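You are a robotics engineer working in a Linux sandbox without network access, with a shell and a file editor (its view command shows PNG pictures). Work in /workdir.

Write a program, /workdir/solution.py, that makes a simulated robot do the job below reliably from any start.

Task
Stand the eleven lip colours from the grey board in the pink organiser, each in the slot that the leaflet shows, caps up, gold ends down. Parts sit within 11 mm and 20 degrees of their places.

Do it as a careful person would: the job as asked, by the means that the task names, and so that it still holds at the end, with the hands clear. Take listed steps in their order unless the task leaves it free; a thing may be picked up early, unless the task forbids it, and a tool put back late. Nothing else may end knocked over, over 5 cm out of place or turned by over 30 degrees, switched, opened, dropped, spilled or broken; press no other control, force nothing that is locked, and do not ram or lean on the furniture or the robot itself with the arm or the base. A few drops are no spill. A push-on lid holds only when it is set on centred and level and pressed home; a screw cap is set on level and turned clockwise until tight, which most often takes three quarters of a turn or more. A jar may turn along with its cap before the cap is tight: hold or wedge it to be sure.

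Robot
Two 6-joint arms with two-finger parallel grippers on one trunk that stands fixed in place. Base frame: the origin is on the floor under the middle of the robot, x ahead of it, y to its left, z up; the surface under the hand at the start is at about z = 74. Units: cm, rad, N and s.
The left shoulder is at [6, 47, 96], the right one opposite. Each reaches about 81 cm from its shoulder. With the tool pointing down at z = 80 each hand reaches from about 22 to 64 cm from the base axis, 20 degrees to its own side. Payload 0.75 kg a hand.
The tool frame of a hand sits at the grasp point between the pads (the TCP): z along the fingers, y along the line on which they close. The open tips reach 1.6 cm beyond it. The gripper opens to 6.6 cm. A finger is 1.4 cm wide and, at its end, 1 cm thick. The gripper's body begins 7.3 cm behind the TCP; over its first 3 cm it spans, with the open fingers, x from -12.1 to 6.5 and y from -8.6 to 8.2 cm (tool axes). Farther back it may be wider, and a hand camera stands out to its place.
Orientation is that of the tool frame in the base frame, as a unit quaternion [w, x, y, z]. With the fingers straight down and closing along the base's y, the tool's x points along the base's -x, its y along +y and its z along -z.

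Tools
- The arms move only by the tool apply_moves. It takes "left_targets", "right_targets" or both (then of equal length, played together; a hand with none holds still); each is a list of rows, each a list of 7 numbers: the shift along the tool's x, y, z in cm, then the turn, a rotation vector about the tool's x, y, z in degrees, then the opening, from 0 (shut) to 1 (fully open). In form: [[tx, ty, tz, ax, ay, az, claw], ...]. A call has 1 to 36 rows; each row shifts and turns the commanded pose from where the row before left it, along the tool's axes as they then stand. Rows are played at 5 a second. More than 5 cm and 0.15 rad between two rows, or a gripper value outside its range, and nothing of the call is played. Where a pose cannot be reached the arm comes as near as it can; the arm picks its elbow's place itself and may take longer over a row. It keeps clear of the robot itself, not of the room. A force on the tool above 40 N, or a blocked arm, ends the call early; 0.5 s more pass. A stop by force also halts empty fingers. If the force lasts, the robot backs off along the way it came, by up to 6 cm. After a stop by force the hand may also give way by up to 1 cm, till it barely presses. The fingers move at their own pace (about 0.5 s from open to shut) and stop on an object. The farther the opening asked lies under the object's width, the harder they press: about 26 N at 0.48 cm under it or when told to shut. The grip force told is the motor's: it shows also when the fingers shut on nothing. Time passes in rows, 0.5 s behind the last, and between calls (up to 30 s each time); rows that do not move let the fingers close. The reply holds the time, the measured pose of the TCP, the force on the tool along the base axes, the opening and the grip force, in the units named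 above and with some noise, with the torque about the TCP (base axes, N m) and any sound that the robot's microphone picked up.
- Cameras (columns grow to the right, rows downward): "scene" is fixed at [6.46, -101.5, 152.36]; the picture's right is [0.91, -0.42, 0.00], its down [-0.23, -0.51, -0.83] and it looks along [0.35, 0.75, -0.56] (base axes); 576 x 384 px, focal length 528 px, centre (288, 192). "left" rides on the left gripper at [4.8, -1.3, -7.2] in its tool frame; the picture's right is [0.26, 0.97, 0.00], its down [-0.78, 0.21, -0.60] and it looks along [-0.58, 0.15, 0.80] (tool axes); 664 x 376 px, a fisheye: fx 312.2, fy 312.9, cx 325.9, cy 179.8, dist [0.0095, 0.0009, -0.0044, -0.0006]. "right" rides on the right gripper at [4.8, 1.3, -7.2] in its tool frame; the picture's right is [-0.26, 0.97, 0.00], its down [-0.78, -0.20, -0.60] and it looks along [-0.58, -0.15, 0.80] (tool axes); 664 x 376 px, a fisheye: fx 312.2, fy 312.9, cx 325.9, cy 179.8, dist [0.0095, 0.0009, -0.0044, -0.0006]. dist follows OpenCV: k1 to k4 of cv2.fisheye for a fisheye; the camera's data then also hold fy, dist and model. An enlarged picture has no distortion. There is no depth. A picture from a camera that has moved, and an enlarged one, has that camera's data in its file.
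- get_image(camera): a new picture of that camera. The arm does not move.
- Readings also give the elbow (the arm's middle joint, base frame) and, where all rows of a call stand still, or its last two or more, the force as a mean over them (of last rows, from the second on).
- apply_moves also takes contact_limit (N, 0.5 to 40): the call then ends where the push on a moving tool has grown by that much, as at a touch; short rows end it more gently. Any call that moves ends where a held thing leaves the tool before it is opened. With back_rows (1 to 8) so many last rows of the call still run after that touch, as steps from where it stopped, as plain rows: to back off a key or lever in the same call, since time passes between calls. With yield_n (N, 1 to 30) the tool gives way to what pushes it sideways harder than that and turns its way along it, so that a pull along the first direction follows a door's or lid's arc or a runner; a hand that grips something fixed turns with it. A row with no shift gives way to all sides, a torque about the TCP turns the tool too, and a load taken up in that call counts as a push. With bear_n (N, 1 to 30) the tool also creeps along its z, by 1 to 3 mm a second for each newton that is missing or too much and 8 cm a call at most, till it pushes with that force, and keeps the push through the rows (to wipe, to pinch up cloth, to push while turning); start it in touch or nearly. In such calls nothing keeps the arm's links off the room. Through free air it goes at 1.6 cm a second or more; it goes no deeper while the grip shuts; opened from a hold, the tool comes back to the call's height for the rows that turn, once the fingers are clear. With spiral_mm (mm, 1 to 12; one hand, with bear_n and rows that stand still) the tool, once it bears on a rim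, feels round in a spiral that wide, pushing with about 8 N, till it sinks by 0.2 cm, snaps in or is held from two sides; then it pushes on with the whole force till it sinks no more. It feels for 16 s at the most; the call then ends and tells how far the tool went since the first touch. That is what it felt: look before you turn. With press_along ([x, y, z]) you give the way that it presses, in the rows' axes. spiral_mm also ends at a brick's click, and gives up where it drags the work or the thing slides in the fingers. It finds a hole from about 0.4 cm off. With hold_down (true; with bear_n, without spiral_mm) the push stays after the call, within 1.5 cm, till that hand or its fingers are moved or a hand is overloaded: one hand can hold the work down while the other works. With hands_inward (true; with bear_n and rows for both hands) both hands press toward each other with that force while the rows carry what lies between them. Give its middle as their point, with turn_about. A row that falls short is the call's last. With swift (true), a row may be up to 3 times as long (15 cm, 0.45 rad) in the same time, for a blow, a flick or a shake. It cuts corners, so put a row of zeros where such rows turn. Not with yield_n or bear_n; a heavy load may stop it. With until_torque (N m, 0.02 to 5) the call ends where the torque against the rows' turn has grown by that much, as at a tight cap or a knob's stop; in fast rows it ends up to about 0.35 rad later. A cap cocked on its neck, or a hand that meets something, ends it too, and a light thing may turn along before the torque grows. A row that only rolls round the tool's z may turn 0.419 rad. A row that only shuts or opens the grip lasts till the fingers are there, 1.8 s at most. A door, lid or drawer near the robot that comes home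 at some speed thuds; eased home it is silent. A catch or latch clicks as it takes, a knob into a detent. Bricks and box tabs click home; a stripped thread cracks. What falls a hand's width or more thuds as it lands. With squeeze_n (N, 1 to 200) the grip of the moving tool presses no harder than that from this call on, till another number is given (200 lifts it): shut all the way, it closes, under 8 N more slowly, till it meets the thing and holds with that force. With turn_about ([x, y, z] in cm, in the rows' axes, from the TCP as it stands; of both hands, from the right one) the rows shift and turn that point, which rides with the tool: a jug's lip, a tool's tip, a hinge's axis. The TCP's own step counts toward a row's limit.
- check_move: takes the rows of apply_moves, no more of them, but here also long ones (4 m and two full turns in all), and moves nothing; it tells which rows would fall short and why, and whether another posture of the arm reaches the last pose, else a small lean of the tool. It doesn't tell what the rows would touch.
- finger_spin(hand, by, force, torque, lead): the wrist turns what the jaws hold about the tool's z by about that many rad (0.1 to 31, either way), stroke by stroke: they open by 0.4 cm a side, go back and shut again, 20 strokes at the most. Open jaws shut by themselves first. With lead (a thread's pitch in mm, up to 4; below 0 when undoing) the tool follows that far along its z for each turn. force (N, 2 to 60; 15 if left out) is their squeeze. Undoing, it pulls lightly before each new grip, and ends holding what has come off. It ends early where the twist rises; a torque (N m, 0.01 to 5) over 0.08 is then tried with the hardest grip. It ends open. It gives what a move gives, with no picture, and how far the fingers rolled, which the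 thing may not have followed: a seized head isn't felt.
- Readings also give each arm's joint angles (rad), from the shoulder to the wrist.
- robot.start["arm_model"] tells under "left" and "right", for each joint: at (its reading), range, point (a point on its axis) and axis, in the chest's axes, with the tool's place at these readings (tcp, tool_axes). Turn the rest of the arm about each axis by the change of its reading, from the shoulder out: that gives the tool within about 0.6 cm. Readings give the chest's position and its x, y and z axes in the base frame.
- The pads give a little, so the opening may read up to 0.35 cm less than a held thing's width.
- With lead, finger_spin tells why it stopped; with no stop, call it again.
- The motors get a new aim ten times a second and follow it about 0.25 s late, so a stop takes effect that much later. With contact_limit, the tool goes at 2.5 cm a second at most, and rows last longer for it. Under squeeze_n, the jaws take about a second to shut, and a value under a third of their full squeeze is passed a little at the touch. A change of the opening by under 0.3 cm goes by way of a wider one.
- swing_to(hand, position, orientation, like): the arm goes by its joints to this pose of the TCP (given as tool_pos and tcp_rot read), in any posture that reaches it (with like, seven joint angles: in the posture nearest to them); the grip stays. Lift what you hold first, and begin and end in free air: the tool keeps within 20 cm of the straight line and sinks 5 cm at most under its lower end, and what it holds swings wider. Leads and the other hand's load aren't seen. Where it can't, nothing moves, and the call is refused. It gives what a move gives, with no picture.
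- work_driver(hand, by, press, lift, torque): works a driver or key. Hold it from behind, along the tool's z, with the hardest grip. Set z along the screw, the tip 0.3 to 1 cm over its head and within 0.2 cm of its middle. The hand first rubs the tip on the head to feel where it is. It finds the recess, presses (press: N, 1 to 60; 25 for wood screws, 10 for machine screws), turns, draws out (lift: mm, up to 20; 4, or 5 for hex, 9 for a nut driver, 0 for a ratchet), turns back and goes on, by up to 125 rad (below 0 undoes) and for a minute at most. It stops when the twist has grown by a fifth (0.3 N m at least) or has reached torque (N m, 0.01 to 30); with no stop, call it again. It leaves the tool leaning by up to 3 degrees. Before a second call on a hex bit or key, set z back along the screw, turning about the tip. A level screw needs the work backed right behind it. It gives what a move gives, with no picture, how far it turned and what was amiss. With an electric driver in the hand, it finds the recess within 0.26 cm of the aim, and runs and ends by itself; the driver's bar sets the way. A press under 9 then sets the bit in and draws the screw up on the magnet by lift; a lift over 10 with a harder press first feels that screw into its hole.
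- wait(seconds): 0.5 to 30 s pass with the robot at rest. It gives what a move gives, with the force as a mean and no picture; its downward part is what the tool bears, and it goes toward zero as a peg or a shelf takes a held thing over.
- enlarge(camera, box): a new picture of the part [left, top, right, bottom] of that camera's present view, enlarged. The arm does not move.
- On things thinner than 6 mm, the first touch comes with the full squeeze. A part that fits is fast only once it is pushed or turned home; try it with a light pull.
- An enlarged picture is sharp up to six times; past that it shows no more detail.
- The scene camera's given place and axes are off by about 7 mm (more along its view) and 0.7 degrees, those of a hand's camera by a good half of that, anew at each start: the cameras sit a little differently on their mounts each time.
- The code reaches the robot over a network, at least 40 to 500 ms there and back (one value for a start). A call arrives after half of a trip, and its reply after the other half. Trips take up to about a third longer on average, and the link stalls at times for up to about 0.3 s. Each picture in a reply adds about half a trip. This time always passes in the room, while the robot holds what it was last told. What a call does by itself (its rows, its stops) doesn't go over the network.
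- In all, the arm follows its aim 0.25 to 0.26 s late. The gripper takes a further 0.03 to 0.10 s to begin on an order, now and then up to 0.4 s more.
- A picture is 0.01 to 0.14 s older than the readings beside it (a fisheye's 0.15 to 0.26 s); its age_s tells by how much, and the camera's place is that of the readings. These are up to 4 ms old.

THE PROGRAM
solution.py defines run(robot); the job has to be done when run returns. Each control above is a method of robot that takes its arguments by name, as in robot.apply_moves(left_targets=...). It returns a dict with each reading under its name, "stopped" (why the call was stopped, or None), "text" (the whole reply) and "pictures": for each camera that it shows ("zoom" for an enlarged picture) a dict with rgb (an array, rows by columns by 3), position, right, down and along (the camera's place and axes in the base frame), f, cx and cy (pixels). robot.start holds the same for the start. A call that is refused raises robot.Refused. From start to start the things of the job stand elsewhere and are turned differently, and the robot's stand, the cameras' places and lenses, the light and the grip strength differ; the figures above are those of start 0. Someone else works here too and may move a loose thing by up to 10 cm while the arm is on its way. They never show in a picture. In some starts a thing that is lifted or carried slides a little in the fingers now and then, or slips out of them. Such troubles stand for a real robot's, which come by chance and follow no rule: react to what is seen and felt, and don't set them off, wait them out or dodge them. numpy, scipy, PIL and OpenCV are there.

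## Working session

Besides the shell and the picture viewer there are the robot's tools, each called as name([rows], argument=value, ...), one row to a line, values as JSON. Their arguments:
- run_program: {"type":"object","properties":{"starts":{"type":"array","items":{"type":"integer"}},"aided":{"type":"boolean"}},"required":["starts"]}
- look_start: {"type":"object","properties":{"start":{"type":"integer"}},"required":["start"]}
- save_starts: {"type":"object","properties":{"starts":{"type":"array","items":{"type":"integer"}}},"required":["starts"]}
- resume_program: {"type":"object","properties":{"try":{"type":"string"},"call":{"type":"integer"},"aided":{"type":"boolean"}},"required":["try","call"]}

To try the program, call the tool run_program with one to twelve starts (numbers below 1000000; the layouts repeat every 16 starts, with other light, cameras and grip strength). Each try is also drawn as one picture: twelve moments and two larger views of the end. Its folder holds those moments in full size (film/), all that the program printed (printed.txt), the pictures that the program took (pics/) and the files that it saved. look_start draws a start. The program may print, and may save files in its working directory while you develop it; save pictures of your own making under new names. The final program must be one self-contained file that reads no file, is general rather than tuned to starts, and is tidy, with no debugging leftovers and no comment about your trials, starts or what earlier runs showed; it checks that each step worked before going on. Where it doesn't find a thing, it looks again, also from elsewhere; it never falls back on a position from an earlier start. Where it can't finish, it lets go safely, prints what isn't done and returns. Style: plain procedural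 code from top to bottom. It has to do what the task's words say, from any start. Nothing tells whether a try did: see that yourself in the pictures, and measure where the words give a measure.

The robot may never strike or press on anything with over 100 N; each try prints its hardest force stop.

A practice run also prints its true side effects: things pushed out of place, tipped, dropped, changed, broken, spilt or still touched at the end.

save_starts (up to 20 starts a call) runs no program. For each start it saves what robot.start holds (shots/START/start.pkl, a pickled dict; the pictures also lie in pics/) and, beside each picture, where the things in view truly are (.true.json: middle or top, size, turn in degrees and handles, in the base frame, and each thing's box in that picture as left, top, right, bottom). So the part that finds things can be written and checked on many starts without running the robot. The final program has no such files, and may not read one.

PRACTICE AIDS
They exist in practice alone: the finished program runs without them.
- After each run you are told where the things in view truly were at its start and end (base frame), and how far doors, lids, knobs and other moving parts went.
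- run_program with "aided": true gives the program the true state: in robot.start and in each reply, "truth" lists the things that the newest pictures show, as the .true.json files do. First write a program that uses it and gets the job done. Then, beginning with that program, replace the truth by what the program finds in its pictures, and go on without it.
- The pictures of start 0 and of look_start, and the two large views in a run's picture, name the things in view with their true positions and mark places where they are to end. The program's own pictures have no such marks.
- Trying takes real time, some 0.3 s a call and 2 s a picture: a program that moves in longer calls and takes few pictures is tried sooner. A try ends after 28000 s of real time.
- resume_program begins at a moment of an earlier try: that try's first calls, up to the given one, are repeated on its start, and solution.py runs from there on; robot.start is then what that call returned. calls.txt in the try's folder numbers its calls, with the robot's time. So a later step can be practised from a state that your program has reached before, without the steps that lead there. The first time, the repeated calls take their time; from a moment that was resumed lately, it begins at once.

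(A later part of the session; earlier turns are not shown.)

```bash
cd /workdir && cat src/a_kin.py src/b_parts.py src/c_move.py src/d_cam.py
```

```text
"""Stand eleven lip colours in the stepped organiser, as its leaflet shows.

Each part is taken by its cap with slanted fingers, turned upright and lowered into its slot. A part that cannot be
taken like that where it lies is first laid down somewhere better. The arms are calibrated against the organiser's
rims, as their own cameras see them. All that is known of the world is kept in the dict w.
"""
import time

import cv2
import numpy as np
from scipy.spatial.transform import Rotation

# ---------------------------------------------------------------- geometry and kinematics
HANDS = ("right", "left")
SIDE = {"right": 1, "left": -1}
X, Y, Z = 0, 1, 2
UP = np.array([0.0, 0.0, 1.0])
JOINT_LOW = np.array([-3.054, -1.815, 0.035, -3.054, -1.833, -3.054])
JOINT_HIGH = np.array([3.054, 1.222, 3.107, 3.054, 2.199, 3.054])
JOINT_MARGIN = np.array([0.1, 0.045, 0.5, 0.12, 0.2, 0.12])
UPPER_ARM = np.array([5.955, 0.0, 30.0])
FOREARM, HAND_LENGTH = 30.0, 20.0
WRIST_TO_TOOL = np.array([[0.0, 0.0, 1.0], [0.0, 1.0, 0.0], [-1.0, 0.0, 0.0]])
FULL_OPENING = 6.6


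def norm(v):
    return np.linalg.norm(v, axis=-1)


def unit(v):
    return v / (norm(v)[..., None] + 1e-12)


def rot(axis, angle):
    """Rotation about a coordinate axis; for an array of angles, an array of matrices."""
    i, j = (axis + 1) % 3, (axis + 2) % 3
    R = np.zeros(np.shape(angle) + (3, 3))
    R[..., axis, axis] = 1
    R[..., i, i] = R[..., j, j] = np.cos(angle)
    R[..., j, i] = np.sin(angle)
    R[..., i, j] = -np.sin(angle)
    return R


def rot_vec(v):
    return cv2.Rodrigues(np.asarray(v, float))[0]


def vec_of(R):
    return Rotation.from_matrix(R).as_rotvec()


def heading(angle):
    return rot(Z, angle)[..., X]


def heading_of(v):
    return np.arctan2(v[..., Y], v[..., X])


def placed(points, p, R):
    """Points given in a frame, for one pose of that frame or an array of poses."""
    return p[..., None, :] + points @ np.swapaxes(R, -1, -2)


def grid(*axes):
    return np.stack(np.meshgrid(*axes, indexing="ij"), -1).reshape(-1, len(axes))


def shoulder(hand):
    return np.array([6.0, -47.0 * SIDE[hand], 96.0])


def forward(hand, q):
    """Place and axes of the tool at the six joint angles q."""
    s, q = SIDE[hand], np.transpose(q)
    waist = rot(Z, s * q[0])
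    forearm = waist @ rot(Y, q[1] + q[2] - np.pi / 2)
    wrist = shoulder(hand) + waist @ rot(Y, q[1]) @ UPPER_ARM + FOREARM * forearm[..., X]
    R = forearm @ rot(X, s * q[3]) @ rot(Y, q[4]) @ rot(X, s * q[5]) @ WRIST_TO_TOOL
    return wrist + HAND_LENGTH * R[..., Z], R


def inverse(hand, p, R):
    """Joint angles (elbow up, wrist not flipped) for a tool pose; beyond the arm's length the elbow is straight."""
    s = SIDE[hand]
    wrist = p - HAND_LENGTH * R[..., Z] - shoulder(hand)
    a, b = norm(UPPER_ARM), FOREARM
    d = np.clip(norm(wrist), 5, a + b - 1e-3)
    turn, rise = heading_of(wrist), np.arcsin(unit(wrist)[..., Z])
    lift = np.arctan2(UPPER_ARM[Z], UPPER_ARM[X]) - rise - np.arccos((a * a + d * d - b * b) / (2 * a * d))
    pitch = np.arccos((b * b + d * d - a * a) / (2 * b * d)) - rise
    M = rot(Y, -pitch) @ rot(Z, -turn) @ R @ WRIST_TO_TOOL.T
    return np.stack([s * turn, lift, pitch - lift + np.pi / 2, s * np.arctan2(M[..., 1, 0], -M[..., 2, 0]),
                     np.arccos(np.clip(M[..., 0, 0], -1, 1)), s * np.arctan2(M[..., 0, 1], M[..., 0, 2])], -1)


def strain(hand, p, R):
    """What a pose costs the arm: 0 if easy, more if stretched or with a straight wrist, infinite out of range."""
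    q = inverse(hand, p, R)
    elbow, bend, rolls = q[..., 2], q[..., 4], np.abs(q[..., [3, 5]])
    inside = np.all((q > JOINT_LOW + JOINT_MARGIN) & (q < JOINT_HIGH - JOINT_MARGIN), -1) & (bend > 0.28)
    stretch = np.maximum(0.9 - elbow, 0) + 3 * np.maximum(q[..., 1] - 1.1, 0)
    wrist = np.maximum(0.5 - bend, 0) + np.maximum(rolls - [2.4, 2.75], 0).sum(-1)
    return np.where(inside, 0.5 * (stretch + wrist), np.inf)


def robust_fit(miss, x, mean, covariance, noise, tolerance):
    """Values near the mean that make miss(x) small, where misses beyond the tolerance count little; and their covariance."""
    prior = np.linalg.inv(covariance)
    for _ in range(3):
        r = miss(x)
        J = np.column_stack([(miss(x + step) - r) / 1e-4 for step in 1e-4 * np.eye(len(x))])
        weight = 1 / (1 + (r / tolerance) ** 2) / noise ** 2
        information = prior + J.T @ (J * weight[:, None])
        x = x - np.linalg.solve(information, J.T @ (weight * r) + prior @ (x - mean))
    return x, np.linalg.inv(information)


# ---------------------------------------------------------------- the things of the job
PITCH, WALL, SLOT_DEPTH = 2.7, 0.3, 3.0
RIM = (3.4, 4.6, 5.8)  # rim heights of the front, middle and back row
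BOARD_HALF, BOARD_THICKNESS = np.array([14.5, 29.0]), 0.8
# length, radius, length of the body (coloured, or the gold end), where the cap begins, row
KINDS = {"gloss": (10.6, 0.9, 6.9, 7.2, 2), "tint": (8.8, 0.9, 5.47, 5.77, 1), "lipstick": (7.5, 1.02, 2.96, 2.96, 0)}
# The leaflet's steps; each row from left to right, seen from the low front.
LEAFLET = (("gloss", ("red", "yellow", "purple", "green")),
           ("tint", ("blue", "orange", "pink", "teal")),
           ("lipstick", ("black", "white", None, "brown")))
UPRIGHT = 0.85  # the least height of a part's axis at which it counts as being on its foot
ANY_SIDE = np.array([0.6, 0.7, 0.4])
# w["estimate"] holds, for each arm, the errors of its joints and of its camera's mount, then the organiser's pose.
ARM_ERRORS = {"right": slice(0, 12), "left": slice(12, 24)}
ORGANISER = slice(24, 28)


def leaflet_parts():
    """One record a lip colour: 'foot' is its lower end, 'axis' points from there to the cap.

    While it lies, 'side' points across it; once it is in its slot, 'stance' is its axis in the organiser's own axes.
    A part that was lost and found again may have 'tumbled': it may then be 'propped' on something, on its foot or in a
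    wrong slot and, if it is a square tint, have a 'roll' about its axis."""
    parts = []
    for kind, colours in LEAFLET:
        length, radius, body, cap, row = KINDS[kind]
        for column, colour in enumerate(colours):
            if colour:
                paint = {"gloss": (colour, "white"), "tint": (colour, "black"), "lipstick": ("gold", colour)}[kind]
                parts.append(dict(name=f"{colour} {kind}", kind=kind, length=length, radius=radius, body=body, cap=cap, paint=paint,
                                  row=row, column=column, state="lost", foot=None, axis=None, side=None, stance=UP,
                                  tumbled=False, propped=False, roll=0.0, laid=[], misses=0, unseen=0))
    return parts


def parts_that_are(w, state):
    return [part for part in w["parts"] if part["state"] == state]


def middle(part):
    return part["foot"] + part["axis"] * part["length"] / 2


def top(part):
    return part["foot"] + part["axis"] * part["length"]


def rod_axes(axis, side):
    """Axes with z along the given one and x as near to the side as may be."""
    y = unit(np.cross(axis, side))
    return np.column_stack([np.cross(y, axis), y, axis])


def lie_of(part):
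    """Middle of a lying part, and axes with x toward its cap and y to its side."""
    return middle(part), np.roll(rod_axes(part["axis"], part["side"]), 1, 1)


def lying_at(part, centre, turn):
    return dict(propped_at(part, centre, heading(turn)), propped=False)


def propped_at(part, centre, axis):
    side = np.cross(UP, axis) if axis[Z] < UPRIGHT else ANY_SIDE
    return dict(part, state="lying", foot=centre - axis * part["length"] / 2, axis=axis, side=side, stance=UP, propped=True)


def organiser_pose(w):
    pose = w["estimate"][ORGANISER]
    return pose[:3], rot(Z, pose[3])


def board_height(w):
    return w["estimate"][ORGANISER][Z]


def slot_mouth(w, part):
    """Middle of the part's slot at the height of its rim."""
    place, R = organiser_pose(w)
    return place + R @ [(part["column"] - 1.5) * PITCH, (part["row"] - 1) * PITCH, RIM[part["row"]]]


def slot_is_free(w, part):
    return clearance(w, slot_mouth(w, part) + UP, part) > 0.4


def stood(w, part):
    """A copy of the part that stands in its slot."""
    axis = organiser_pose(w)[1] @ part["stance"]
    return dict(part, state="standing", foot=slot_mouth(w, part) - SLOT_DEPTH / 2 * (UP + axis), axis=axis)


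def carried(held, p, R):
    """A part given in the tool's frame, where it is at this tool pose."""
    return dict(held, state="held", foot=p + R @ held["foot"], axis=R @ held["axis"])


def on_board(w, points):
    """Points in the board's axes: x away from the robot, y to the left, z above the felt."""
    x, y, turn = w["board"]
    return (points - [x, y, board_height(w)]) @ rot(Z, turn)


def from_board(w, points):
    x, y, turn = w["board"]
    return points @ rot(Z, -turn) + [x, y, board_height(w)]


def ground_height(w, points):
    """Height of the board under each point, or of the table if the point is beside the board."""
    return board_height(w) - BOARD_THICKNESS * np.any(np.abs(on_board(w, points)[..., :2]) > BOARD_HALF + 0.7, -1)


# ---------------------------------------------------------------- clearance
def box_points(low, high, step):
    points = grid(*[np.linspace(a, b, int(np.ceil((b - a) / step)) + 1) for a, b in zip(low, high)])
    return points[np.any((points == low) | (points == high), axis=1)]


def finger_section(z):
    """Extent of a finger at z in the tool frame: least x, greatest x, thickness."""
    return (np.interp(z, [-7.3, -4.7, 1.6], [-2.9, -3.15, -0.6]),
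            np.interp(z, [-7.3, -4.8, -3.5, 1.6], [2.0, 2.5, 1.5, 0.7]),
            np.interp(z, [-4.0, 1.6], [2.7, 0.7]))


def finger_points(gap):
    points = []
    for z in (1.6, 0.8, 0, -0.8, -1.8, -3, -4.5, -6):
        low, high, thick = finger_section(z)
        points += [(x, side * (gap / 2 + y), z) for x in np.linspace(low, high, 3) for y in (0, thick) for side in (1, -1)]
    return np.array(points)


BODY_BOXES = np.array([[[-3.6, -8.4, -10.5], [2.9, 8.4, -7.3]],  # the bar that carries the fingers
                       [[3.6, -2.6, -9.6], [6.3, 2.6, -7.2]],  # the hand camera
                       [[-3.5, -3.5, -24], [3.5, 3.5, -11]]])  # motor and wrist
BODY = np.vstack([*[box_points(low, high, step) for (low, high), step in zip(BODY_BOXES, (2.2, 2.7, 4.4))],
                  [(x, y, z) for y in (-2.2, 0, 2.2) for x, z in  # the bracket on the other side
                   ((-12.1, -12.1), (-10.9, -9.9), (-9, -10.7), (-7.1, -11.3), (-5, -11), (-8.4, -14))]])


def rod_points(part):
    return part["foot"][..., None, :] + np.linspace(0, part["length"], 9)[:, None] * part["axis"][..., None, :]


def rod_distance(points, part):
    d = points - middle(part)
    along = d @ part["axis"]
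    across = np.sqrt(np.maximum((d * d).sum(-1) - along ** 2, 0)) - part["radius"]
    along = np.abs(along) - part["length"] / 2
    return np.minimum(np.maximum(across, along), 0) + np.hypot(np.maximum(across, 0), np.maximum(along, 0))


def box_distance(points, centre, half):
    d = np.abs(points - centre) - half
    return norm(np.maximum(d, 0)) + np.minimum(d.max(-1), 0)


def organiser_distance(w, points):
    place, R = organiser_pose(w)
    local = (points - place) @ R
    return np.min([box_distance(local, [0, (row - 1) * PITCH, 0], [2 * PITCH + WALL / 2, (PITCH + WALL) / 2, height])
                   for row, height in enumerate(RIM)], 0)


def room_distance(w, points):
    """Distance to the robot's platform, and to the space kept for the leaflet behind the board and the things beside it."""
    platform = np.maximum(points[:, X] - 17.5, points[:, Z] - 84.3)
    x, y, z = on_board(w, points).T
    leaflet = np.maximum((BOARD_HALF[X] + 4 + 0.7 * z - x) * 0.82, z - 27)
    left = np.maximum(BOARD_HALF[Y] + 4.5 - y, z - 9 - np.clip(y - BOARD_HALF[Y] - 4.5, 0, 7))
    right = np.maximum(BOARD_HALF[Y] + 5 + y, z - 4)
    return np.min([platform, leaflet, left, right], 0)


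def clearance(w, points, but=None):
    """Distance from each point to the nearest thing but the board and the given part; true up to 4 cm."""
    flat = points.reshape(-1, 3)
    nearest = room_distance(w, flat)

    def within(corners, margin):
        index = np.flatnonzero(flat[:, Z] < corners[:, Z].max() + margin)
        for axis in (Y, X):
            value = flat[index, axis]
            index = index[(value > corners[:, axis].min() - margin) & (value < corners[:, axis].max() + margin)]
        return index

    near = within(organiser_pose(w)[0][None], 11)
    nearest[near] = np.minimum(nearest[near], organiser_distance(w, flat[near]))
    for part in w["parts"]:
        if part["state"] in ("lying", "standing") and not (but and part["name"] == but["name"]):
            near = within(rod_points(part), 5)
            nearest[near] = np.minimum(nearest[near], rod_distance(flat[near], part))
    return nearest.reshape(points.shape[:-1])


def body_clearance(w, p, R):
    """Least room round the hand without its fingers; none at a pose from which it has been held back before."""
    body = placed(BODY, p, R)
    room = np.minimum(clearance(w, body), body[..., Z] - board_height(w)).min(-1)
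    for part in parts_that_are(w, "standing"):  # a cap is slim enough to pass between the body's points
        cap = (top(part) - 0.7 * part["axis"] - p)[..., None, :] @ R
        room = np.minimum(room, box_distance(cap, BODY_BOXES.mean(1), np.ptp(BODY_BOXES, axis=1) / 2).min(-1) - part["radius"])
    for place, axes in w["blocked"]:
        room = np.where((norm(p - place) < 1.5) & ((R * axes).sum((-2, -1)) > 2.85), np.minimum(room, 0), room)
    return room


def hand_clearance(w, p, R, gap, but=None):
    """Least room round the fingers, and round the rest of the hand."""
    return clearance(w, placed(finger_points(gap), p, R), but).min(-1), body_clearance(w, p, R)


# ---------------------------------------------------------------- moving
# Friction makes each joint rest short of its command, by about this much after a move down and after a move up its range.
FIRST_LAG = np.array([[-0.002, -0.033, -0.017, -0.004, -0.006, -0.004], [0.002, 0.004, 0.0, 0.004, 0.006, 0.004]])
LAG_SPREAD = np.array([0.012, 0.035, 0.025, 0.015, 0.015, 0.015])
PARKED = np.array([0.55, -0.55, 2.05, 0.0, 1.6, 0.0])
SHOULDER_RISE = np.array([0, 0.02, 0, 0, 0, 0])  # taken from the joint angles, it lifts the hand by about 1 cm


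def pose_read(reply, hand):
    w, x, y, z = reply[hand + "_tcp_rot"]
    return np.array(reply[hand + "_tool_pos"]), Rotation.from_quat([x, y, z, w]).as_matrix()


def note(w, reply):
    for hand in HANDS:
        w[hand].update(q=inverse(hand, *pose_read(reply, hand)), gap=reply[hand + "_gripper_width"],
                       force=np.array(reply[hand + "_wrist_force"]))
    return reply


def tool_pose(w, hand, q=None):
    """Where the tool truly is at these joint readings, or at the last ones."""
    return forward(hand, (w[hand]["q"] if q is None else q) + w["estimate"][ARM_ERRORS[hand]][:6])


def joints_for(w, hand, p, R):
    return inverse(hand, p, R) - w["estimate"][ARM_ERRORS[hand]][:6]


def rest(w, hand):
    """Command the pose in which the arm is, so that the command is known again."""
    arm = w[hand]
    p, R = forward(hand, arm["q"])
    x, y, z, s = Rotation.from_matrix(R).as_quat()
    arm["command"] = arm["q"].copy()
    try:
        note(w, w["robot"].swing_to(hand=hand, position=p.tolist(), orientation=[s, x, y, z], like=np.insert(arm["q"], 2, 0).tolist()))
    except w["robot"].Refused:
        note(w, w["robot"].wait(seconds=0.5))


def rows_through(hand, commands, opening, pace):
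    """Rows that lead through these joint commands, then stand still while the arm settles."""
    rows = []
    for a, b in zip(commands, commands[1:]):
        if np.any(a != b):
            shares = np.linspace(0, 1, 25)
            p, R = forward(hand, a + shares[:, None] * (b - a))
            needed = np.maximum(norm(np.diff(p, axis=0)) / pace, norm(vec_of(np.swapaxes(R[:-1], 1, 2) @ R[1:])) / 0.135)
            needed = np.r_[0, np.cumsum(np.maximum(needed, np.abs(b - a).max() / 24 / 0.14))]
            shares = np.interp(np.linspace(0, needed[-1], 2 + int(needed[-1])), needed, shares)
            p, R = forward(hand, a + shares[:, None] * (b - a))
            rows += [[*(R[i].T @ (p[i + 1] - p[i])), *np.degrees(vec_of(R[i].T @ R[i + 1])), opening] for i in range(len(p) - 1)]
    return np.array(rows + 2 * [[0, 0, 0, 0, 0, 0, opening]]).tolist()


def follow(w, hand, path, pace=3.5, free_air=False):
    """Move through joint readings, commanding each joint ahead by its lag. False if the move was stopped."""
    arm = w[hand]
    if free_air:
        arm["lag"] = arm["usual_lag"].copy()
    path = np.vstack([arm["q"], path])
    commands, going = [arm["command"]], np.zeros(6)
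    for a, b in zip(path, path[1:]):
        moves = np.abs(b - a) > 2e-4
        lag = np.where(b > a, arm["lag"][1], arm["lag"][0])
        turns_back = moves & (np.sign(b - a) != going) & ((a + lag - commands[-1]) * np.sign(b - a) > 0.004)
        commands.append(np.where(turns_back, a + lag, commands[-1]))
        commands.append(np.clip(np.where(moves, b + lag, commands[-1]), JOINT_LOW + 0.02, JOINT_HIGH - 0.02))
        going = np.where(moves, np.sign(b - a), going)
    rows = rows_through(hand, commands, arm["opening"], pace)
    for first in range(0, len(rows), 36):
        try:
            reply = note(w, w["robot"].apply_moves(**{hand + "_targets": rows[first:first + 36]}))
        except w["robot"].Refused:
            reply = None
        if not reply or reply["stopped"] or "out of reach" in reply["text"]:
            rest(w, hand)
            return False
    if np.abs(arm["q"] - path[-1]).max() > 0.12:
        rest(w, hand)
        return False
    arm["command"] = commands[-1]
    went = going == [[-1], [1]]
    lag = np.clip(arm["command"] - arm["q"], FIRST_LAG - LAG_SPREAD, FIRST_LAG + LAG_SPREAD)
    if free_air:
        arm["usual_lag"] += 0.4 * (lag - arm["usual_lag"]) * (went & (np.abs(path[-1] - path[-2]) > 0.04))
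    arm["lag"] = np.where(went, np.clip(lag, arm["usual_lag"] - LAG_SPREAD / 3, arm["usual_lag"] + LAG_SPREAD / 3), arm["lag"])
    return True


def line(w, hand, start, end):
    """Joint readings along the straight way from one tool pose to another."""
    turn = vec_of(end[1] @ start[1].T)
    shares = np.linspace(0, 1, 2 + int(max(norm(end[0] - start[0]) / 2.5, norm(turn) / 0.1)))[1:, None]
    return joints_for(w, hand, start[0] + shares * (end[0] - start[0]), Rotation.from_rotvec(shares * turn).as_matrix() @ start[1])


def shift(w, hand, step, pace=2.0):
    p, R = tool_pose(w, hand)
    return follow(w, hand, line(w, hand, (p, R), (p + step, R)), pace)


def nudge(w, hand, point, target):
    """Bring a point of the tool to the target with the arm's first three joints. Gives how far off it comes to rest."""
    q = w[hand]["q"].copy()
    for _ in range(3):
        p, R = tool_pose(w, hand, q + 1e-4 * np.eye(6)[:4] * [1, 1, 1, 0, 0, 0])
        at = p + R @ point
        q[:3] += np.linalg.solve((at[:3] - at[3]).T / 1e-4, target - at[3])
    follow(w, hand, q, 1.0)
    p, R = tool_pose(w, hand)
    return p + R @ point - target


def set_gap(w, hand, gap):
    arm = w[hand]
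    arm["opening"] = gap / FULL_OPENING
    note(w, w["robot"].apply_moves(**{hand + "_targets": [[0, 0, 0, 0, 0, 0, arm["opening"]]]}))


def room_round(w, hand, q):
    """Least room round the hand and what it holds, at each of these joint readings."""
    arm = w[hand]
    p, R = tool_pose(w, hand, q)
    points = placed(finger_points(arm["gap"]), p, R)
    room = np.minimum(np.minimum(clearance(w, points), points[..., Z] - board_height(w)).min(-1), body_clearance(w, p, R))
    if arm["held"]:
        points = placed(rod_points(arm["held"]), p, R)
        room = np.minimum(room, np.minimum(clearance(w, points), points[..., Z] - board_height(w)).min(-1) - arm["held"]["radius"])
    return room


def way_to(w, hand, goal):
    """Joint readings that lead to the goal clear of things: direct, or up and over. None if there is no such way."""
    ends = np.array([w[hand]["q"], goal])
    p, R = tool_pose(w, hand, ends)
    inward = unit((shoulder(hand) - p) * [1, 1, 0])
    best = (-np.inf, None)
    for rise, arch, draw_in in ((0, 0, 0), (4, 0, 0), (4, 5, 0), (8, 4, 0), (8, 4, 3), (12, 6, 0), (12, 6, 6), (16, 8, 10), (16, 20, 0)):
        raised = joints_for(w, hand, p + rise * UP + draw_in * inward, R)
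        awkward = (raised[:, 2] < 0.45) | (raised[:, 4] < 0.2) | (np.abs(raised - ends).max(1) > 1.2)
        awkward |= np.any((raised < JOINT_LOW + 0.05) | (raised > JOINT_HIGH - 0.05), 1)
        raised[awkward] = ends[awkward] - rise * SHOULDER_RISE
        path = np.array([ends[0], raised[0], raised.mean(0) - arch * SHOULDER_RISE, raised[1], ends[1]] if rise else ends)
        dense = np.vstack([np.linspace(a, b, 2 + int(np.abs(b - a).max() / 0.04)) for a, b in zip(path, path[1:])])
        room = room_round(w, hand, dense)
        gone = np.r_[0, np.cumsum(norm(np.diff(dense, axis=0) * [50, 50, 40, 12, 20, 8]))]
        spare = (room - np.minimum(3.0, np.minimum(room[0] + 0.12 * gone, room[-1] + 0.12 * (gone[-1] - gone)) - 0.3)).min()
        if spare > best[0] and room.min() > min(room[0], room[-1], 1) - 0.7:
            best = (spare, path[1:])
        if best[0] >= 0:
            break
    return best[1]


def travel(w, hand, goal):
    """Go to these joint readings. False if it did not get there."""
    path = way_to(w, hand, goal)
    return path is not None and follow(w, hand, path, free_air=True)


def park(w, hand):
    if np.abs(w[hand]["q"] - PARKED).max() > 0.1:
        travel(w, hand, PARKED)


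def use(w, hand):
    """Get the other hand out of this one's way."""
    park(w, HANDS[1 - HANDS.index(hand)])


# ---------------------------------------------------------------- cameras
def camera_mount(hand):
    return np.array([4.83, 1.28 * SIDE[hand], -7.235])


def picture_axes(picture):
    return np.column_stack([picture[name] for name in ("right", "down", "along")])


def camera_pose(w, hand, q, errors=None):
    """Where the hand's camera truly is at these joint readings."""
    errors = w["estimate"][ARM_ERRORS[hand]] if errors is None else errors
    p, R = forward(hand, q + errors[:6])
    return p + R @ (camera_mount(hand) + errors[9:12]), R @ w[hand]["camera_axes"] @ rot_vec(errors[6:9])


def aim(w, view):
    view["position"], view["axes"] = camera_pose(w, view["hand"], view["q"])
    return view


def pixels(lens, local):
    """Pixels of points given in the camera's axes."""
    sideways, depth = local[..., :2], local[..., 2:]
    if lens.get("model") != "fisheye":
        return sideways / np.maximum(depth, 0.1) * lens["f"] + [lens["cx"], lens["cy"]]
    radius = norm(sideways)[..., None] + 1e-9
    angle = np.arctan2(radius, depth)
    bent = angle * np.polyval([*lens["dist"][::-1], 1], np.minimum(angle, 1.3) ** 2)
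    return sideways / radius * bent * [lens["f"], lens["fy"]] + [lens["cx"], lens["cy"]]


def project(view, points):
    return pixels(view, (points - view["position"]) @ view["axes"])


def take_view(w, hand, part=None):
    """A picture from the hand's camera; with a part, enlarged round it."""
    arm = w[hand]
    time.sleep(0.3)  # a picture is older than its readings, so the arm must have been still for a while
    if part is None:
        picture = w["robot"].get_image(camera=hand)["pictures"][hand]
    else:
        position, axes = camera_pose(w, hand, arm["q"])
        size = np.array(arm["lens"]["rgb"].shape[1::-1])
        margin = 3 if part["state"] == "standing" else 2
        around = (rod_points(part)[:, None] - position) @ axes + margin * heading(np.arange(8) * np.pi / 4)
        at = np.clip(pixels(arm["lens"], around).reshape(-1, 2), 0, size)
        half = int(np.clip(np.ptp(at, axis=0).max() / 2, 70, size[1] // 2))
        centre = np.clip((at.min(0) + at.max(0)) / 2, half, size - half).astype(int)
        picture = w["robot"].enlarge(camera=hand, box=np.r_[centre - half, centre + half].tolist())["pictures"]["zoom"]
    R = picture_axes(picture) @ arm["camera_axes"].T
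    arm["q"] = inverse(hand, picture["position"] - arm["camera_offset"] - R @ camera_mount(hand), R)
    return aim(w, dict(picture, hand=hand, q=arm["q"], gap=arm["gap"], held=arm["held"]))


def sample(image, at):
    """The image at these pixels; not a number outside it."""
    flat = at.reshape(len(at), -1, 2).astype(np.float32)
    values = cv2.remap(image, flat, None, cv2.INTER_LINEAR, borderValue=(np.nan,) * 3)
    return values.reshape(at.shape[:-1] + image.shape[2:])


def in_picture(view, points, margin=4):
    at = project(view, points)
    return np.all((at > margin) & (at < np.array(view["rgb"].shape[1::-1]) - margin), -1)


def behind_fingers(w, view, points):
    """Which points the hand's own fingers hide from its camera."""
    p, R = tool_pose(w, view["hand"], view["q"])
    eye, local = (view["position"] - p) @ R, (points - p) @ R
    ray = unit(local - eye)
    hidden = ray[..., Z] < 0.2
    for z in np.r_[np.arange(-7.4, -4.6, 0.25), np.arange(-4.4, 1.9, 0.6)]:
        way = (z - eye[Z]) / np.maximum(ray[..., Z], 1e-3)
        x, y = eye[X] + way * ray[..., X], np.abs(eye[Y] + way * ray[..., Y]) - view["gap"] / 2
        low, high, thick = finger_section(z)
        in_finger = (x > low - 0.1) & (x < high + 0.15) & (y > 0.14) & (y < (thick + 0.1 if z > -4.5 else 6))
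        hidden |= (way > 0) & (local[..., Z] > z) & in_finger
    return hidden


def behind_things(w, view, points, but=None):
    """Which points the organiser or a part hides from the camera."""
    ray = points[:, None] + unit(view["position"] - points)[:, None] * np.arange(0.7, 14, 0.6)[:, None]
    hidden = organiser_distance(w, ray).min(1) < -0.05
    parts = parts_that_are(w, "lying") + parts_that_are(w, "standing")
    if view["held"]:
        parts.append(carried(view["held"], *tool_pose(w, view["hand"], view["q"])))
    for part in parts:
        if not (but and part["name"] == but["name"]):
            hidden |= rod_distance(ray, part).min(1) < (0.35 if part["state"] == "standing" else 0.1)
    return hidden


def shown(w, view, points, but=None):
    return in_picture(view, points) & ~behind_fingers(w, view, points) & ~behind_things(w, view, points, but)


def viewpoints(w, hand, point, distance, tilts):
    """Joint readings that aim the camera at the point from this distance, and the cost of each."""
    tilt, bearing, roll = np.radians(grid(tilts, np.arange(0, 360, 45), np.arange(0, 360, 30))).T
    past_fingers = rot(X, np.radians(-22 if w[hand]["held"] else -12))
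    R = rot(Z, bearing) @ rot(Y, np.pi - tilt) @ rot(Z, roll) @ past_fingers @ w[hand]["camera_axes"].T
    p = point - distance * (rot(Z, bearing) @ rot(Y, np.pi - tilt))[..., Z] - R @ camera_mount(hand)
    cost = strain(hand, p, R) + tilt
    q, cost = joints_for(w, hand, p, R)[cost < np.inf], cost[cost < np.inf]
    free = room_round(w, hand, q) > 3
    return q[free], cost[free]


def look_at(w, hand, point, distance, like=None, tilts=(0, 15, 30, 45)):
    """A picture of the point from above, from a posture like the given or the present one; None if there is none."""
    use(w, hand)
    if not w[hand]["held"] and w[hand]["opening"] < 1:
        set_gap(w, hand, FULL_OPENING)
    q, cost = viewpoints(w, hand, point, distance, tilts)
    if not len(q):
        return None
    unlike = 0.1 * np.abs(q - w[hand]["q"]).max(1) if like is None else 0.6 * norm((q - like) * [2, 2, 2, 0.6, 1, 0.6])
    return take_view(w, hand) if travel(w, hand, q[np.argmin(cost + unlike)]) else None


def top_view(view, image, height, area, scale):
    """The image as seen from above on a level plane over the area (x0, y0, x1, y1); rows go along x. Also the points."""
    x, y = np.arange(area[0], area[2], 1 / scale), np.arange(area[1], area[3], 1 / scale)
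    points = grid(x, y, [height]).reshape(len(x), len(y), 3)
    return sample(image, project(view, points)), points


def blur(image, sigma):
    return cv2.GaussianBlur(image, (0, 0), sigma)
```

```bash
cd /workdir && cat src/e_org.py src/f_rod.py
```

```text
# ---------------------------------------------------------------- finding the organiser, and calibrating against it
WORK_AREA = (22, -42, 74, 38)
ARM_DOUBT = np.r_[np.radians([0.8, 0.8, 0.8, 3, 3, 3, 0.5, 0.5, 0.5]), 0.5, 0.4, 0.7]
ARM_DRIFT = np.r_[np.radians([0.02, 0.02, 0.02, 0.05, 0.05, 0.05]), np.zeros(6)]
VIEW_DOUBT = np.r_[np.radians([0.12] * 3), [0.025] * 3]  # of a single picture's pose


def rim_model():
    """Points on the middle of the organiser's rims, with the direction of the rim at each and its row."""
    shares = (0.23, 0.41, 0.59, 0.77)
    rims = [((i - 2 + t) * PITCH, (j - 1.5) * PITCH, RIM[min(j, 2)], 1, 0, 0) for j in range(4) for i in range(4) for t in shares]
    rims += [((i - 2) * PITCH, (j - 1.5 + t) * PITCH, RIM[j], 0, 1, 0) for j in range(3) for i in range(5) for t in shares]
    return np.hsplit(np.array(rims), 2)


RIM_POINTS, RIM_WAYS = rim_model()


def log_brightness(view):
    return np.log(view["rgb"].astype(np.float32).mean(2) + 10)


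def ridge_image(brightness, per_cm):
    """High on thin bright bands, such as the rims."""
    return np.clip(blur(brightness, 0.13 * per_cm) - blur(brightness, 0.42 * per_cm), -0.15, 0.15)


def find_rims(view, brightness, points, ways, reach):
    """Pixel of the rim near each point, searched across it; the direction across; and how plain the rim is there."""
    at = project(view, points)
    along = project(view, points + 0.2 * ways) - at
    across = unit(along)[:, ::-1] * [-1, 1]
    half = np.abs(((project(view, points + WALL / 2 * np.cross(UP, ways)) - at) * across).sum(1))[:, None]
    steps = np.arange(-reach, reach + 0.01, 0.5)

    def level(offset):
        centre = at[:, None] + (steps + offset)[..., None] * across[:, None]
        return np.mean([sample(brightness, centre + k * along[:, None]) for k in (-1, -0.5, 0, 0.5, 1)], 0)

    rise, fall = level(1.2 - half) - level(-1.2 - half), level(half - 1.2) - level(half + 1.2)
    offset, strength = peaks(np.minimum(rise, fall) + 0.3 * (rise + fall), steps)
    return at + offset[:, None] * across, across, strength


def peaks(scores, steps):
    """Place and height of the maximum in each row of scores."""
    scores = np.nan_to_num(scores)
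    rows, best = np.arange(len(scores)), np.argmax(scores[:, 1:-1], 1) + 1
    before, peak, after = scores[rows, best - 1], scores[rows, best], scores[rows, best + 1]
    return steps[best] + (steps[1] - steps[0]) * np.clip((before - after) / (2 * (before - 2 * peak + after) - 1e-9), -1, 1), peak


def open_rims(w, view):
    """The points of the rims that a view should show, and the rim's direction at each; in the organiser's axes."""
    seen = shown(w, view, placed(RIM_POINTS, *organiser_pose(w)))
    return RIM_POINTS[seen], RIM_WAYS[seen]


def rims_in_place(w, view):
    """Are the few rims that a close view shows where they are expected?"""
    (model, ways), (place, R) = open_rims(w, view), organiser_pose(w)
    if len(model) < 6:
        return True
    reach = 0.3 * view["f"] / norm(place + 4.5 * UP - view["position"])
    return np.mean(find_rims(view, blur(log_brightness(view), 0.8), placed(model, place, R), ways @ R.T, reach)[2] > 0.1) > 0.58


def supposing(w, estimate):
    """The organiser and the parts in it as they would stand with another estimate."""
    trial = dict(w, estimate=estimate)
    return dict(trial, parts=[stood(trial, part) for part in parts_that_are(w, "standing")])


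def dot_votes(w, view):
    """How many more of the coloured dots on the standing parts a view shows in their places than it misses."""
    parts = [part for part in parts_that_are(w, "standing") if part["kind"] != "lipstick" and shown(w, view, top(part)[None], part)[0]]
    if not parts:
        return 0
    near = grid(*[np.linspace(-0.8, 0.8, 9)] * 2, [0])
    colours = sample(colours_of(w, view), project(view, np.array([top(part) + near for part in parts])))
    hues = np.array([PAINTS[part["paint"][0]][:2] for part in parts])[:, None]
    least_depth = np.where(colours[..., 2] > 0.4, 0.12, 0.45)  # glare makes a dot pale
    alike = ((unit(colours[..., :2]) * unit(hues)).sum(2) > 0.975) & (norm(colours[..., :2]) > least_depth * norm(hues))
    return np.where(alike.mean(1) > 0.08, 1, -1).sum()


def fit_organiser(w, view):
    """Fit the estimate to the rims in a view. Gives (score, estimate, covariance).

    The score is the share of the rims in view that were found, raised or lowered by the dots on the standing parts."""
    hand = view["hand"]
    mean = np.r_[w["estimate"], np.zeros(6)]
    covariance = np.diag(np.r_[np.zeros(28), VIEW_DOUBT ** 2])
    covariance[:28, :28] = w["covariance"]

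    def posed(x):
        position, axes = camera_pose(w, hand, view["q"], x[ARM_ERRORS[hand]])
        camera = dict(view, position=position + x[31:34], axes=axes @ rot_vec(x[28:31]))
        return camera, x[ORGANISER][:3], rot(Z, x[ORGANISER][3])

    def seen_at(x, points):
        camera, place, R = posed(x)
        return project(camera, placed(points, place, R))

    model, ways = open_rims(w, aim(w, view))
    failed = (0, w["estimate"], w["covariance"])
    if len(model) < 20:
        return failed
    per_cm = norm(seen_at(mean, model + 0.1 * ways) - seen_at(mean, model)).mean() / 0.1
    brightness = log_brightness(view)
    smooth = blur(brightness, 0.8)

    def settle(start):
        x, spread = robust_fit(lambda x: (seen_at(x, model[::5]) - start[::5]).ravel(), mean, mean, covariance, 0.1 * per_cm, 1e3)
        for reach in np.array([0.6, 0.4, 0.25, 0.15]) * per_cm:
            camera, place, R = posed(x)
            found, across, strength = find_rims(camera, smooth, placed(model, place, R), ways @ R.T, max(reach, 2.5))
            plain = strength > 0.06
            if plain.sum() < 12:
                return failed

            def miss(x):
                return ((seen_at(x, model[plain]) - found[plain]) * across[plain]).sum(1)

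            x, spread = robust_fit(miss, x, mean, covariance, 0.05 * per_cm, reach / 5)
        hits = np.zeros(len(model), bool)
        hits[plain] = np.abs(miss(x)) < max(0.8, 0.05 * per_cm)
        share = min(hits[ways[:, axis] == 1].sum() / (np.sum(ways[:, axis] == 1) + 2) for axis in (X, Y))
        return share * np.clip(1 + dot_votes(supposing(w, x[:28]), posed(x)[0]) / 4, 0.6, 2), x[:28], spread[:28, :28]

    # Slide and turn the whole pattern over the picture, as far as the estimate is in doubt.
    expected = seen_at(mean, model)
    slope = np.array([(seen_at(mean + step, model[:1]) - expected[:1])[0] / 1e-4 for step in 1e-4 * np.eye(34)])
    doubt = np.clip(3 * np.sqrt(np.diag(slope.T @ covariance @ slope).max()) / per_cm, 0.9, 6)
    slides = grid(*[np.arange(-doubt, doubt + 0.01, 0.15)] * 2)
    turned = [seen_at(mean, model @ rot(Z, turn)) for turn in np.radians(np.arange(-4, 5) * min(2.5, doubt))]
    ridges = ridge_image(brightness, per_cm)
    match = np.array([np.nan_to_num(sample(ridges, pattern + per_cm * slides[:, None])).mean(1) for pattern in turned])
    best = failed
    for _ in range(3):
        turn, slide = np.unravel_index(match.argmax(), match.shape)
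        if best[0] < 0.5 and match[turn, slide] > -1:
            best = max(best, settle(turned[turn] + per_cm * slides[slide]), key=lambda fit: fit[0])
        match[:, norm(slides - slides[slide]) < 0.7] = -1

    # The pattern also fits fairly well one slot aside, so the fit must stand out from those neighbours.
    for _ in range(4):
        if not 0.3 < best[0] < 0.88:
            break
        aside = [seen_at(np.r_[best[1], np.zeros(6)], model + [x * PITCH, y * PITCH, 0]) for x, y in ((1, 0), (-1, 0), (0, 1), (0, -1))]
        rivals = [settle(start) for start in aside if np.abs((start - expected).mean(0)).max() < (doubt + 0.5) * per_cm]
        rival = max(rivals, key=lambda fit: fit[0], default=failed)
        if rival[0] <= best[0]:
            return best if rival[0] < best[0] - 0.07 else failed
        best = rival
    return best


def accept(w, view, estimate, covariance):
    w["estimate"], w["covariance"] = estimate, covariance
    aim(w, view)
    for part in w["parts"]:
        if part["state"] == "standing":
            part.update(stood(w, part))


def sight_organiser(w, view, may_have_moved=0.01, enough=0.55):
    """Improve the estimate with a view of the organiser. False if it is not seen where it is expected."""
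    drift = np.zeros(28)
    drift[ARM_ERRORS[view["hand"]]] = ARM_DRIFT
    drift[ORGANISER] = may_have_moved * np.array([1, 1, 0, 0.15])
    w["covariance"] = w["covariance"] + np.diag(drift ** 2)
    score, estimate, covariance = fit_organiser(w, view)
    if score > enough:
        accept(w, view, estimate, covariance)
    return score > enough


def search_organiser(w, view):
    """Look for the pattern of rims all over a view, in every heading. True if it is found."""
    scale, half = 5, 38
    brightness = log_brightness(view)
    ridges = []
    for height in RIM:
        plan, points = top_view(view, brightness, board_height(w) + height, WORK_AREA, scale)
        ridges.append(np.nan_to_num(ridge_image(plan, 1.3 * scale)))
    guesses = []
    for turn in np.radians(np.arange(0, 360, 5)):
        match = 0
        for height, image in zip(RIM, ridges):
            cells = np.round(RIM_POINTS[RIM_POINTS[:, Z] == height] @ rot(Z, -turn) * scale).astype(int) + half
            pattern = np.zeros((2 * half + 1,) * 2, np.float32)
            pattern[cells[:, X], cells[:, Y]] = 1
            match = match + cv2.filter2D(image, -1, pattern, borderType=cv2.BORDER_CONSTANT)
        guesses.append((match.max(), *points.reshape(-1, 3)[match.argmax(), :2], turn))
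    guesses = [guess for i, guess in enumerate(guesses) if guess[0] >= max(guesses[i - 1][0], guesses[(i + 1) % len(guesses)][0])]
    covariance = w["covariance"].copy()
    loose = [24, 25, 27]
    covariance[loose, :] = covariance[:, loose] = 0
    covariance[loose, loose] = 4, 4, 0.03
    fits = []
    for _, x, y, turn in sorted(guesses, reverse=True)[:4]:
        trial = supposing(w, np.r_[w["estimate"][:24], x, y, board_height(w), turn])
        fits.append(fit_organiser(dict(trial, covariance=covariance), view))
        if fits[-1][0] > 0.8:
            break
    score, estimate, covariance = max(fits, key=lambda fit: fit[0])
    if score > 0.65:
        accept(w, view, estimate, covariance)
    return score > 0.65


def check_organiser(w, view):
    """Find the organiser in a view that should show all of it, though someone may have moved it. True if that worked."""
    return sight_organiser(w, view, 0.15, 0.8) or search_organiser(w, view) or sight_organiser(w, view, enough=0.42)


def locate_organiser(w):
    """Find the organiser afresh, from one place after another, and confirm it from above. True if that worked."""
    for hand, x, y in (("right", 45, -5), ("left", 45, 3), ("right", 45, -17), ("left", 45, 15), ("right", 36, -5), ("left", 54, 0)):
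        view = look_at(w, hand, np.array([x, y, board_height(w) + 4]), 31)
        if view and search_organiser(w, view):
            view = look_at(w, hand, organiser_pose(w)[0] + 4.5 * UP, 25)
            if view and search_organiser(w, view):
                return True
    return False


def calibrate(w, hand):
    """Sight the organiser from postures as unlike each other as may be. Gives the views in which that worked."""
    use(w, hand)
    visited, views = [], []
    for distance in (25, 19, 23, 18, 22, 18, 21, 19, 24, 20, 25, 27, 29, 31):
        q, cost = viewpoints(w, hand, organiser_pose(w)[0] + 4.5 * UP, distance, (0, 20, 35, 48) if views else (0, 20, 30))
        if len(q) and len(views) < 7:
            novelty = np.min([norm((q - old) * [2, 2, 2, 1, 2, 0.6]) for old in visited], 0) if visited else -cost
            visited.append(q[np.argmax(novelty - 0.25 * np.abs(q - w[hand]["q"]).max(1) - 0.3 * cost)])
            travel(w, hand, visited[-1])
            view = take_view(w, hand)
            if sight_organiser(w, view, enough=0.78) or search_organiser(w, view):
                views.append(view)
    return views


# ---------------------------------------------------------------- measuring one part by its outline
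DOT_RADIUS = 0.6  # of the coloured dot on the cap of a gloss or a tint


def girdle(part, height, radius, square=True):
    """Points round the part at a height, in its own axes."""
    ways = heading(np.linspace(0, 2 * np.pi, 32, endpoint=False))
    if square and part["kind"] == "tint":
        ways = ways / (np.abs(ways @ rot(Z, part["roll"])) ** 3).sum(1, keepdims=True) ** (1 / 3)
    return ways * radius + height * UP


def rod_edges(part, eye):
    """Points on the edges that show from the eye, and the edge's direction at each; all in the part's own axes."""
    length, radius = part["length"], part["radius"]
    profile = [(0, 0.08), (0.08, 0)] + [(length - 0.35 * (1 - np.sin(a)), 0.35 * (1 - np.cos(a))) for a in np.linspace(0, np.pi / 2, 4)]
    skin = np.vstack([girdle(part, height, radius - inset) for height, inset in profile])
    seen = (skin - eye) @ rod_axes(unit(length / 2 * UP - eye), ANY_SIDE)
    flat = seen[:, :2] / seen[:, 2:]
    hull = cv2.convexHull(flat.astype(np.float32), returnPoints=False)[:, 0]
    hull = np.r_[hull, hull[0]]
    way = np.r_[0, np.cumsum(norm(np.diff(flat[hull], axis=0)))]
    edges = [np.column_stack([np.interp(np.linspace(0, way[-1], 65), way, skin[hull, i]) for i in range(3)])]
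    for height in {part["body"], part["cap"]}:
        ring = girdle(part, height, radius)
        edges.append(np.roll(ring, 16 - np.argmax(unit(ring * [1, 1, 0]) @ eye), 0)[11:22])
    if eye[Z] > length + 1 and part["kind"] != "lipstick":
        dot = girdle(part, length, DOT_RADIUS, square=False)
        edges.append(np.vstack([dot, dot[0]])[::2] * [1.02, 1.02, 1])
    return np.vstack([(edge[1:] + edge[:-1]) / 2 for edge in edges]), np.vstack([unit(np.diff(edge, axis=0)) for edge in edges])


def edge_image(rgb, sigma):
    """Edges as vectors at twice their angle, with a length from 0 (none) to 1 (plain)."""
    smooth = blur(np.log(rgb.astype(np.float32) + 25), sigma)
    dx, dy = (cv2.Sobel(smooth, -1, *order) * sigma / 8 for order in ((1, 0), (0, 1)))
    edges = np.dstack([(dx * dx - dy * dy).sum(2), 2 * (dx * dy).sum(2)])
    size = norm(edges)[..., None] + 1e-9
    return edges / (size + 0.05 * np.sqrt(size))


def apartness(at, reach):
    """For each set of pixels, a weight for each: 1 if it is alone, less where several crowd on the same edge."""
    x, y = np.moveaxis((at / reach).astype(np.float32), 2, 0)
    return 1 / np.maximum(1 - (x[:, None] - x[..., None]) ** 2 - (y[:, None] - y[..., None]) ** 2, 0).sum(2)


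def fit_outline(w, view, part, side, doubt, trust):
    """The part as it best fits the edges in a view, and how well (0 to 1).

    The doubt is how far it may be from where it is thought to be: along its own x, y and z, and tilted about x and y.
    The greater the trust, the plainer a change must be to be believed."""
    pivot = {"held": part["length"] - GRIP_BELOW_TOP, "lying": part["length"] / 2, "standing": SLOT_DEPTH / 2}[part["state"]] * UP
    axes = rod_axes(part["axis"], side)
    centre = part["foot"] + axes @ pivot
    per_cm = view["f"] / norm(centre - view["position"])
    edges = edge_image(view["rgb"], max(1.0, 0.025 * per_cm))
    random = np.random.default_rng(0)

    def posed(x):
        R = axes @ rot(X, x[..., 3]) @ rot(Y, x[..., 4])
        return centre + x[..., :3] @ axes.T - R @ pivot, R

    best = np.zeros((1, 5))
    for spread, count, keep, haze in ((1, 5000, 60, 0.09), (0.2, 3000, 30, 0.06), (0.1, 1500, 15, 0.035), (0.05, 800, 6, 0.02),
                                      (0.025, 400, 3, 0.012), (0.012, 300, 1, 0.012)):
        foot, R = posed(best[0])
        model, ways = rod_edges(part, (view["position"] - foot) @ R)
        points = placed(model, foot, R)
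        seen = shown(w, view, points, part)
        if seen.sum() < 20:
            return part, 0
        along = project(view, points + 0.1 * ways @ R.T) - project(view, points)
        angle = 2 * np.arctan2(along[seen, X], -along[seen, Y])
        steps = np.maximum(spread * doubt, np.minimum(doubt, 2.5 * spread * np.array([0.3, 0.3, 0.6, 0.06, 0.06])))
        x = np.vstack([best, np.resize(best, (count, 5)) + random.triangular(-1, 0, 1, (count, 5)) * 1.3 * steps])
        at = project(view, placed(model[seen], *posed(x)))
        found = np.nan_to_num(sample(blur(edges, haze * per_cm), at))
        plain = found[..., 0] * np.cos(angle) + found[..., 1] * np.sin(angle)
        weights = np.vstack([apartness(some, 0.25 * per_cm) for some in np.array_split(at, count // 100)])
        quality = (plain * weights).sum(1) / weights.sum(1)
        merit = quality * np.sqrt(weights.sum(1)) * (1 + (4 * x / doubt) ** 2).prod(1) ** -trust
        order = np.argsort(-merit)[:keep]
        best = x[order]
    foot, R = posed(best[0])
    return dict(part, foot=foot, axis=R[:, Z]), quality[order[0]]


def fit_rod(w, view, part, side, doubt, trust=0.015):
    """As fit_outline, with the best of all rolls that the part may have."""
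    rolls = np.radians([0, 22.5, -22.5, 45]) if part["kind"] == "tint" and part["tumbled"] else [0.0]
    return max((fit_outline(w, view, dict(part, roll=roll), side, doubt, trust) for roll in rolls), key=lambda fit: fit[1])
```

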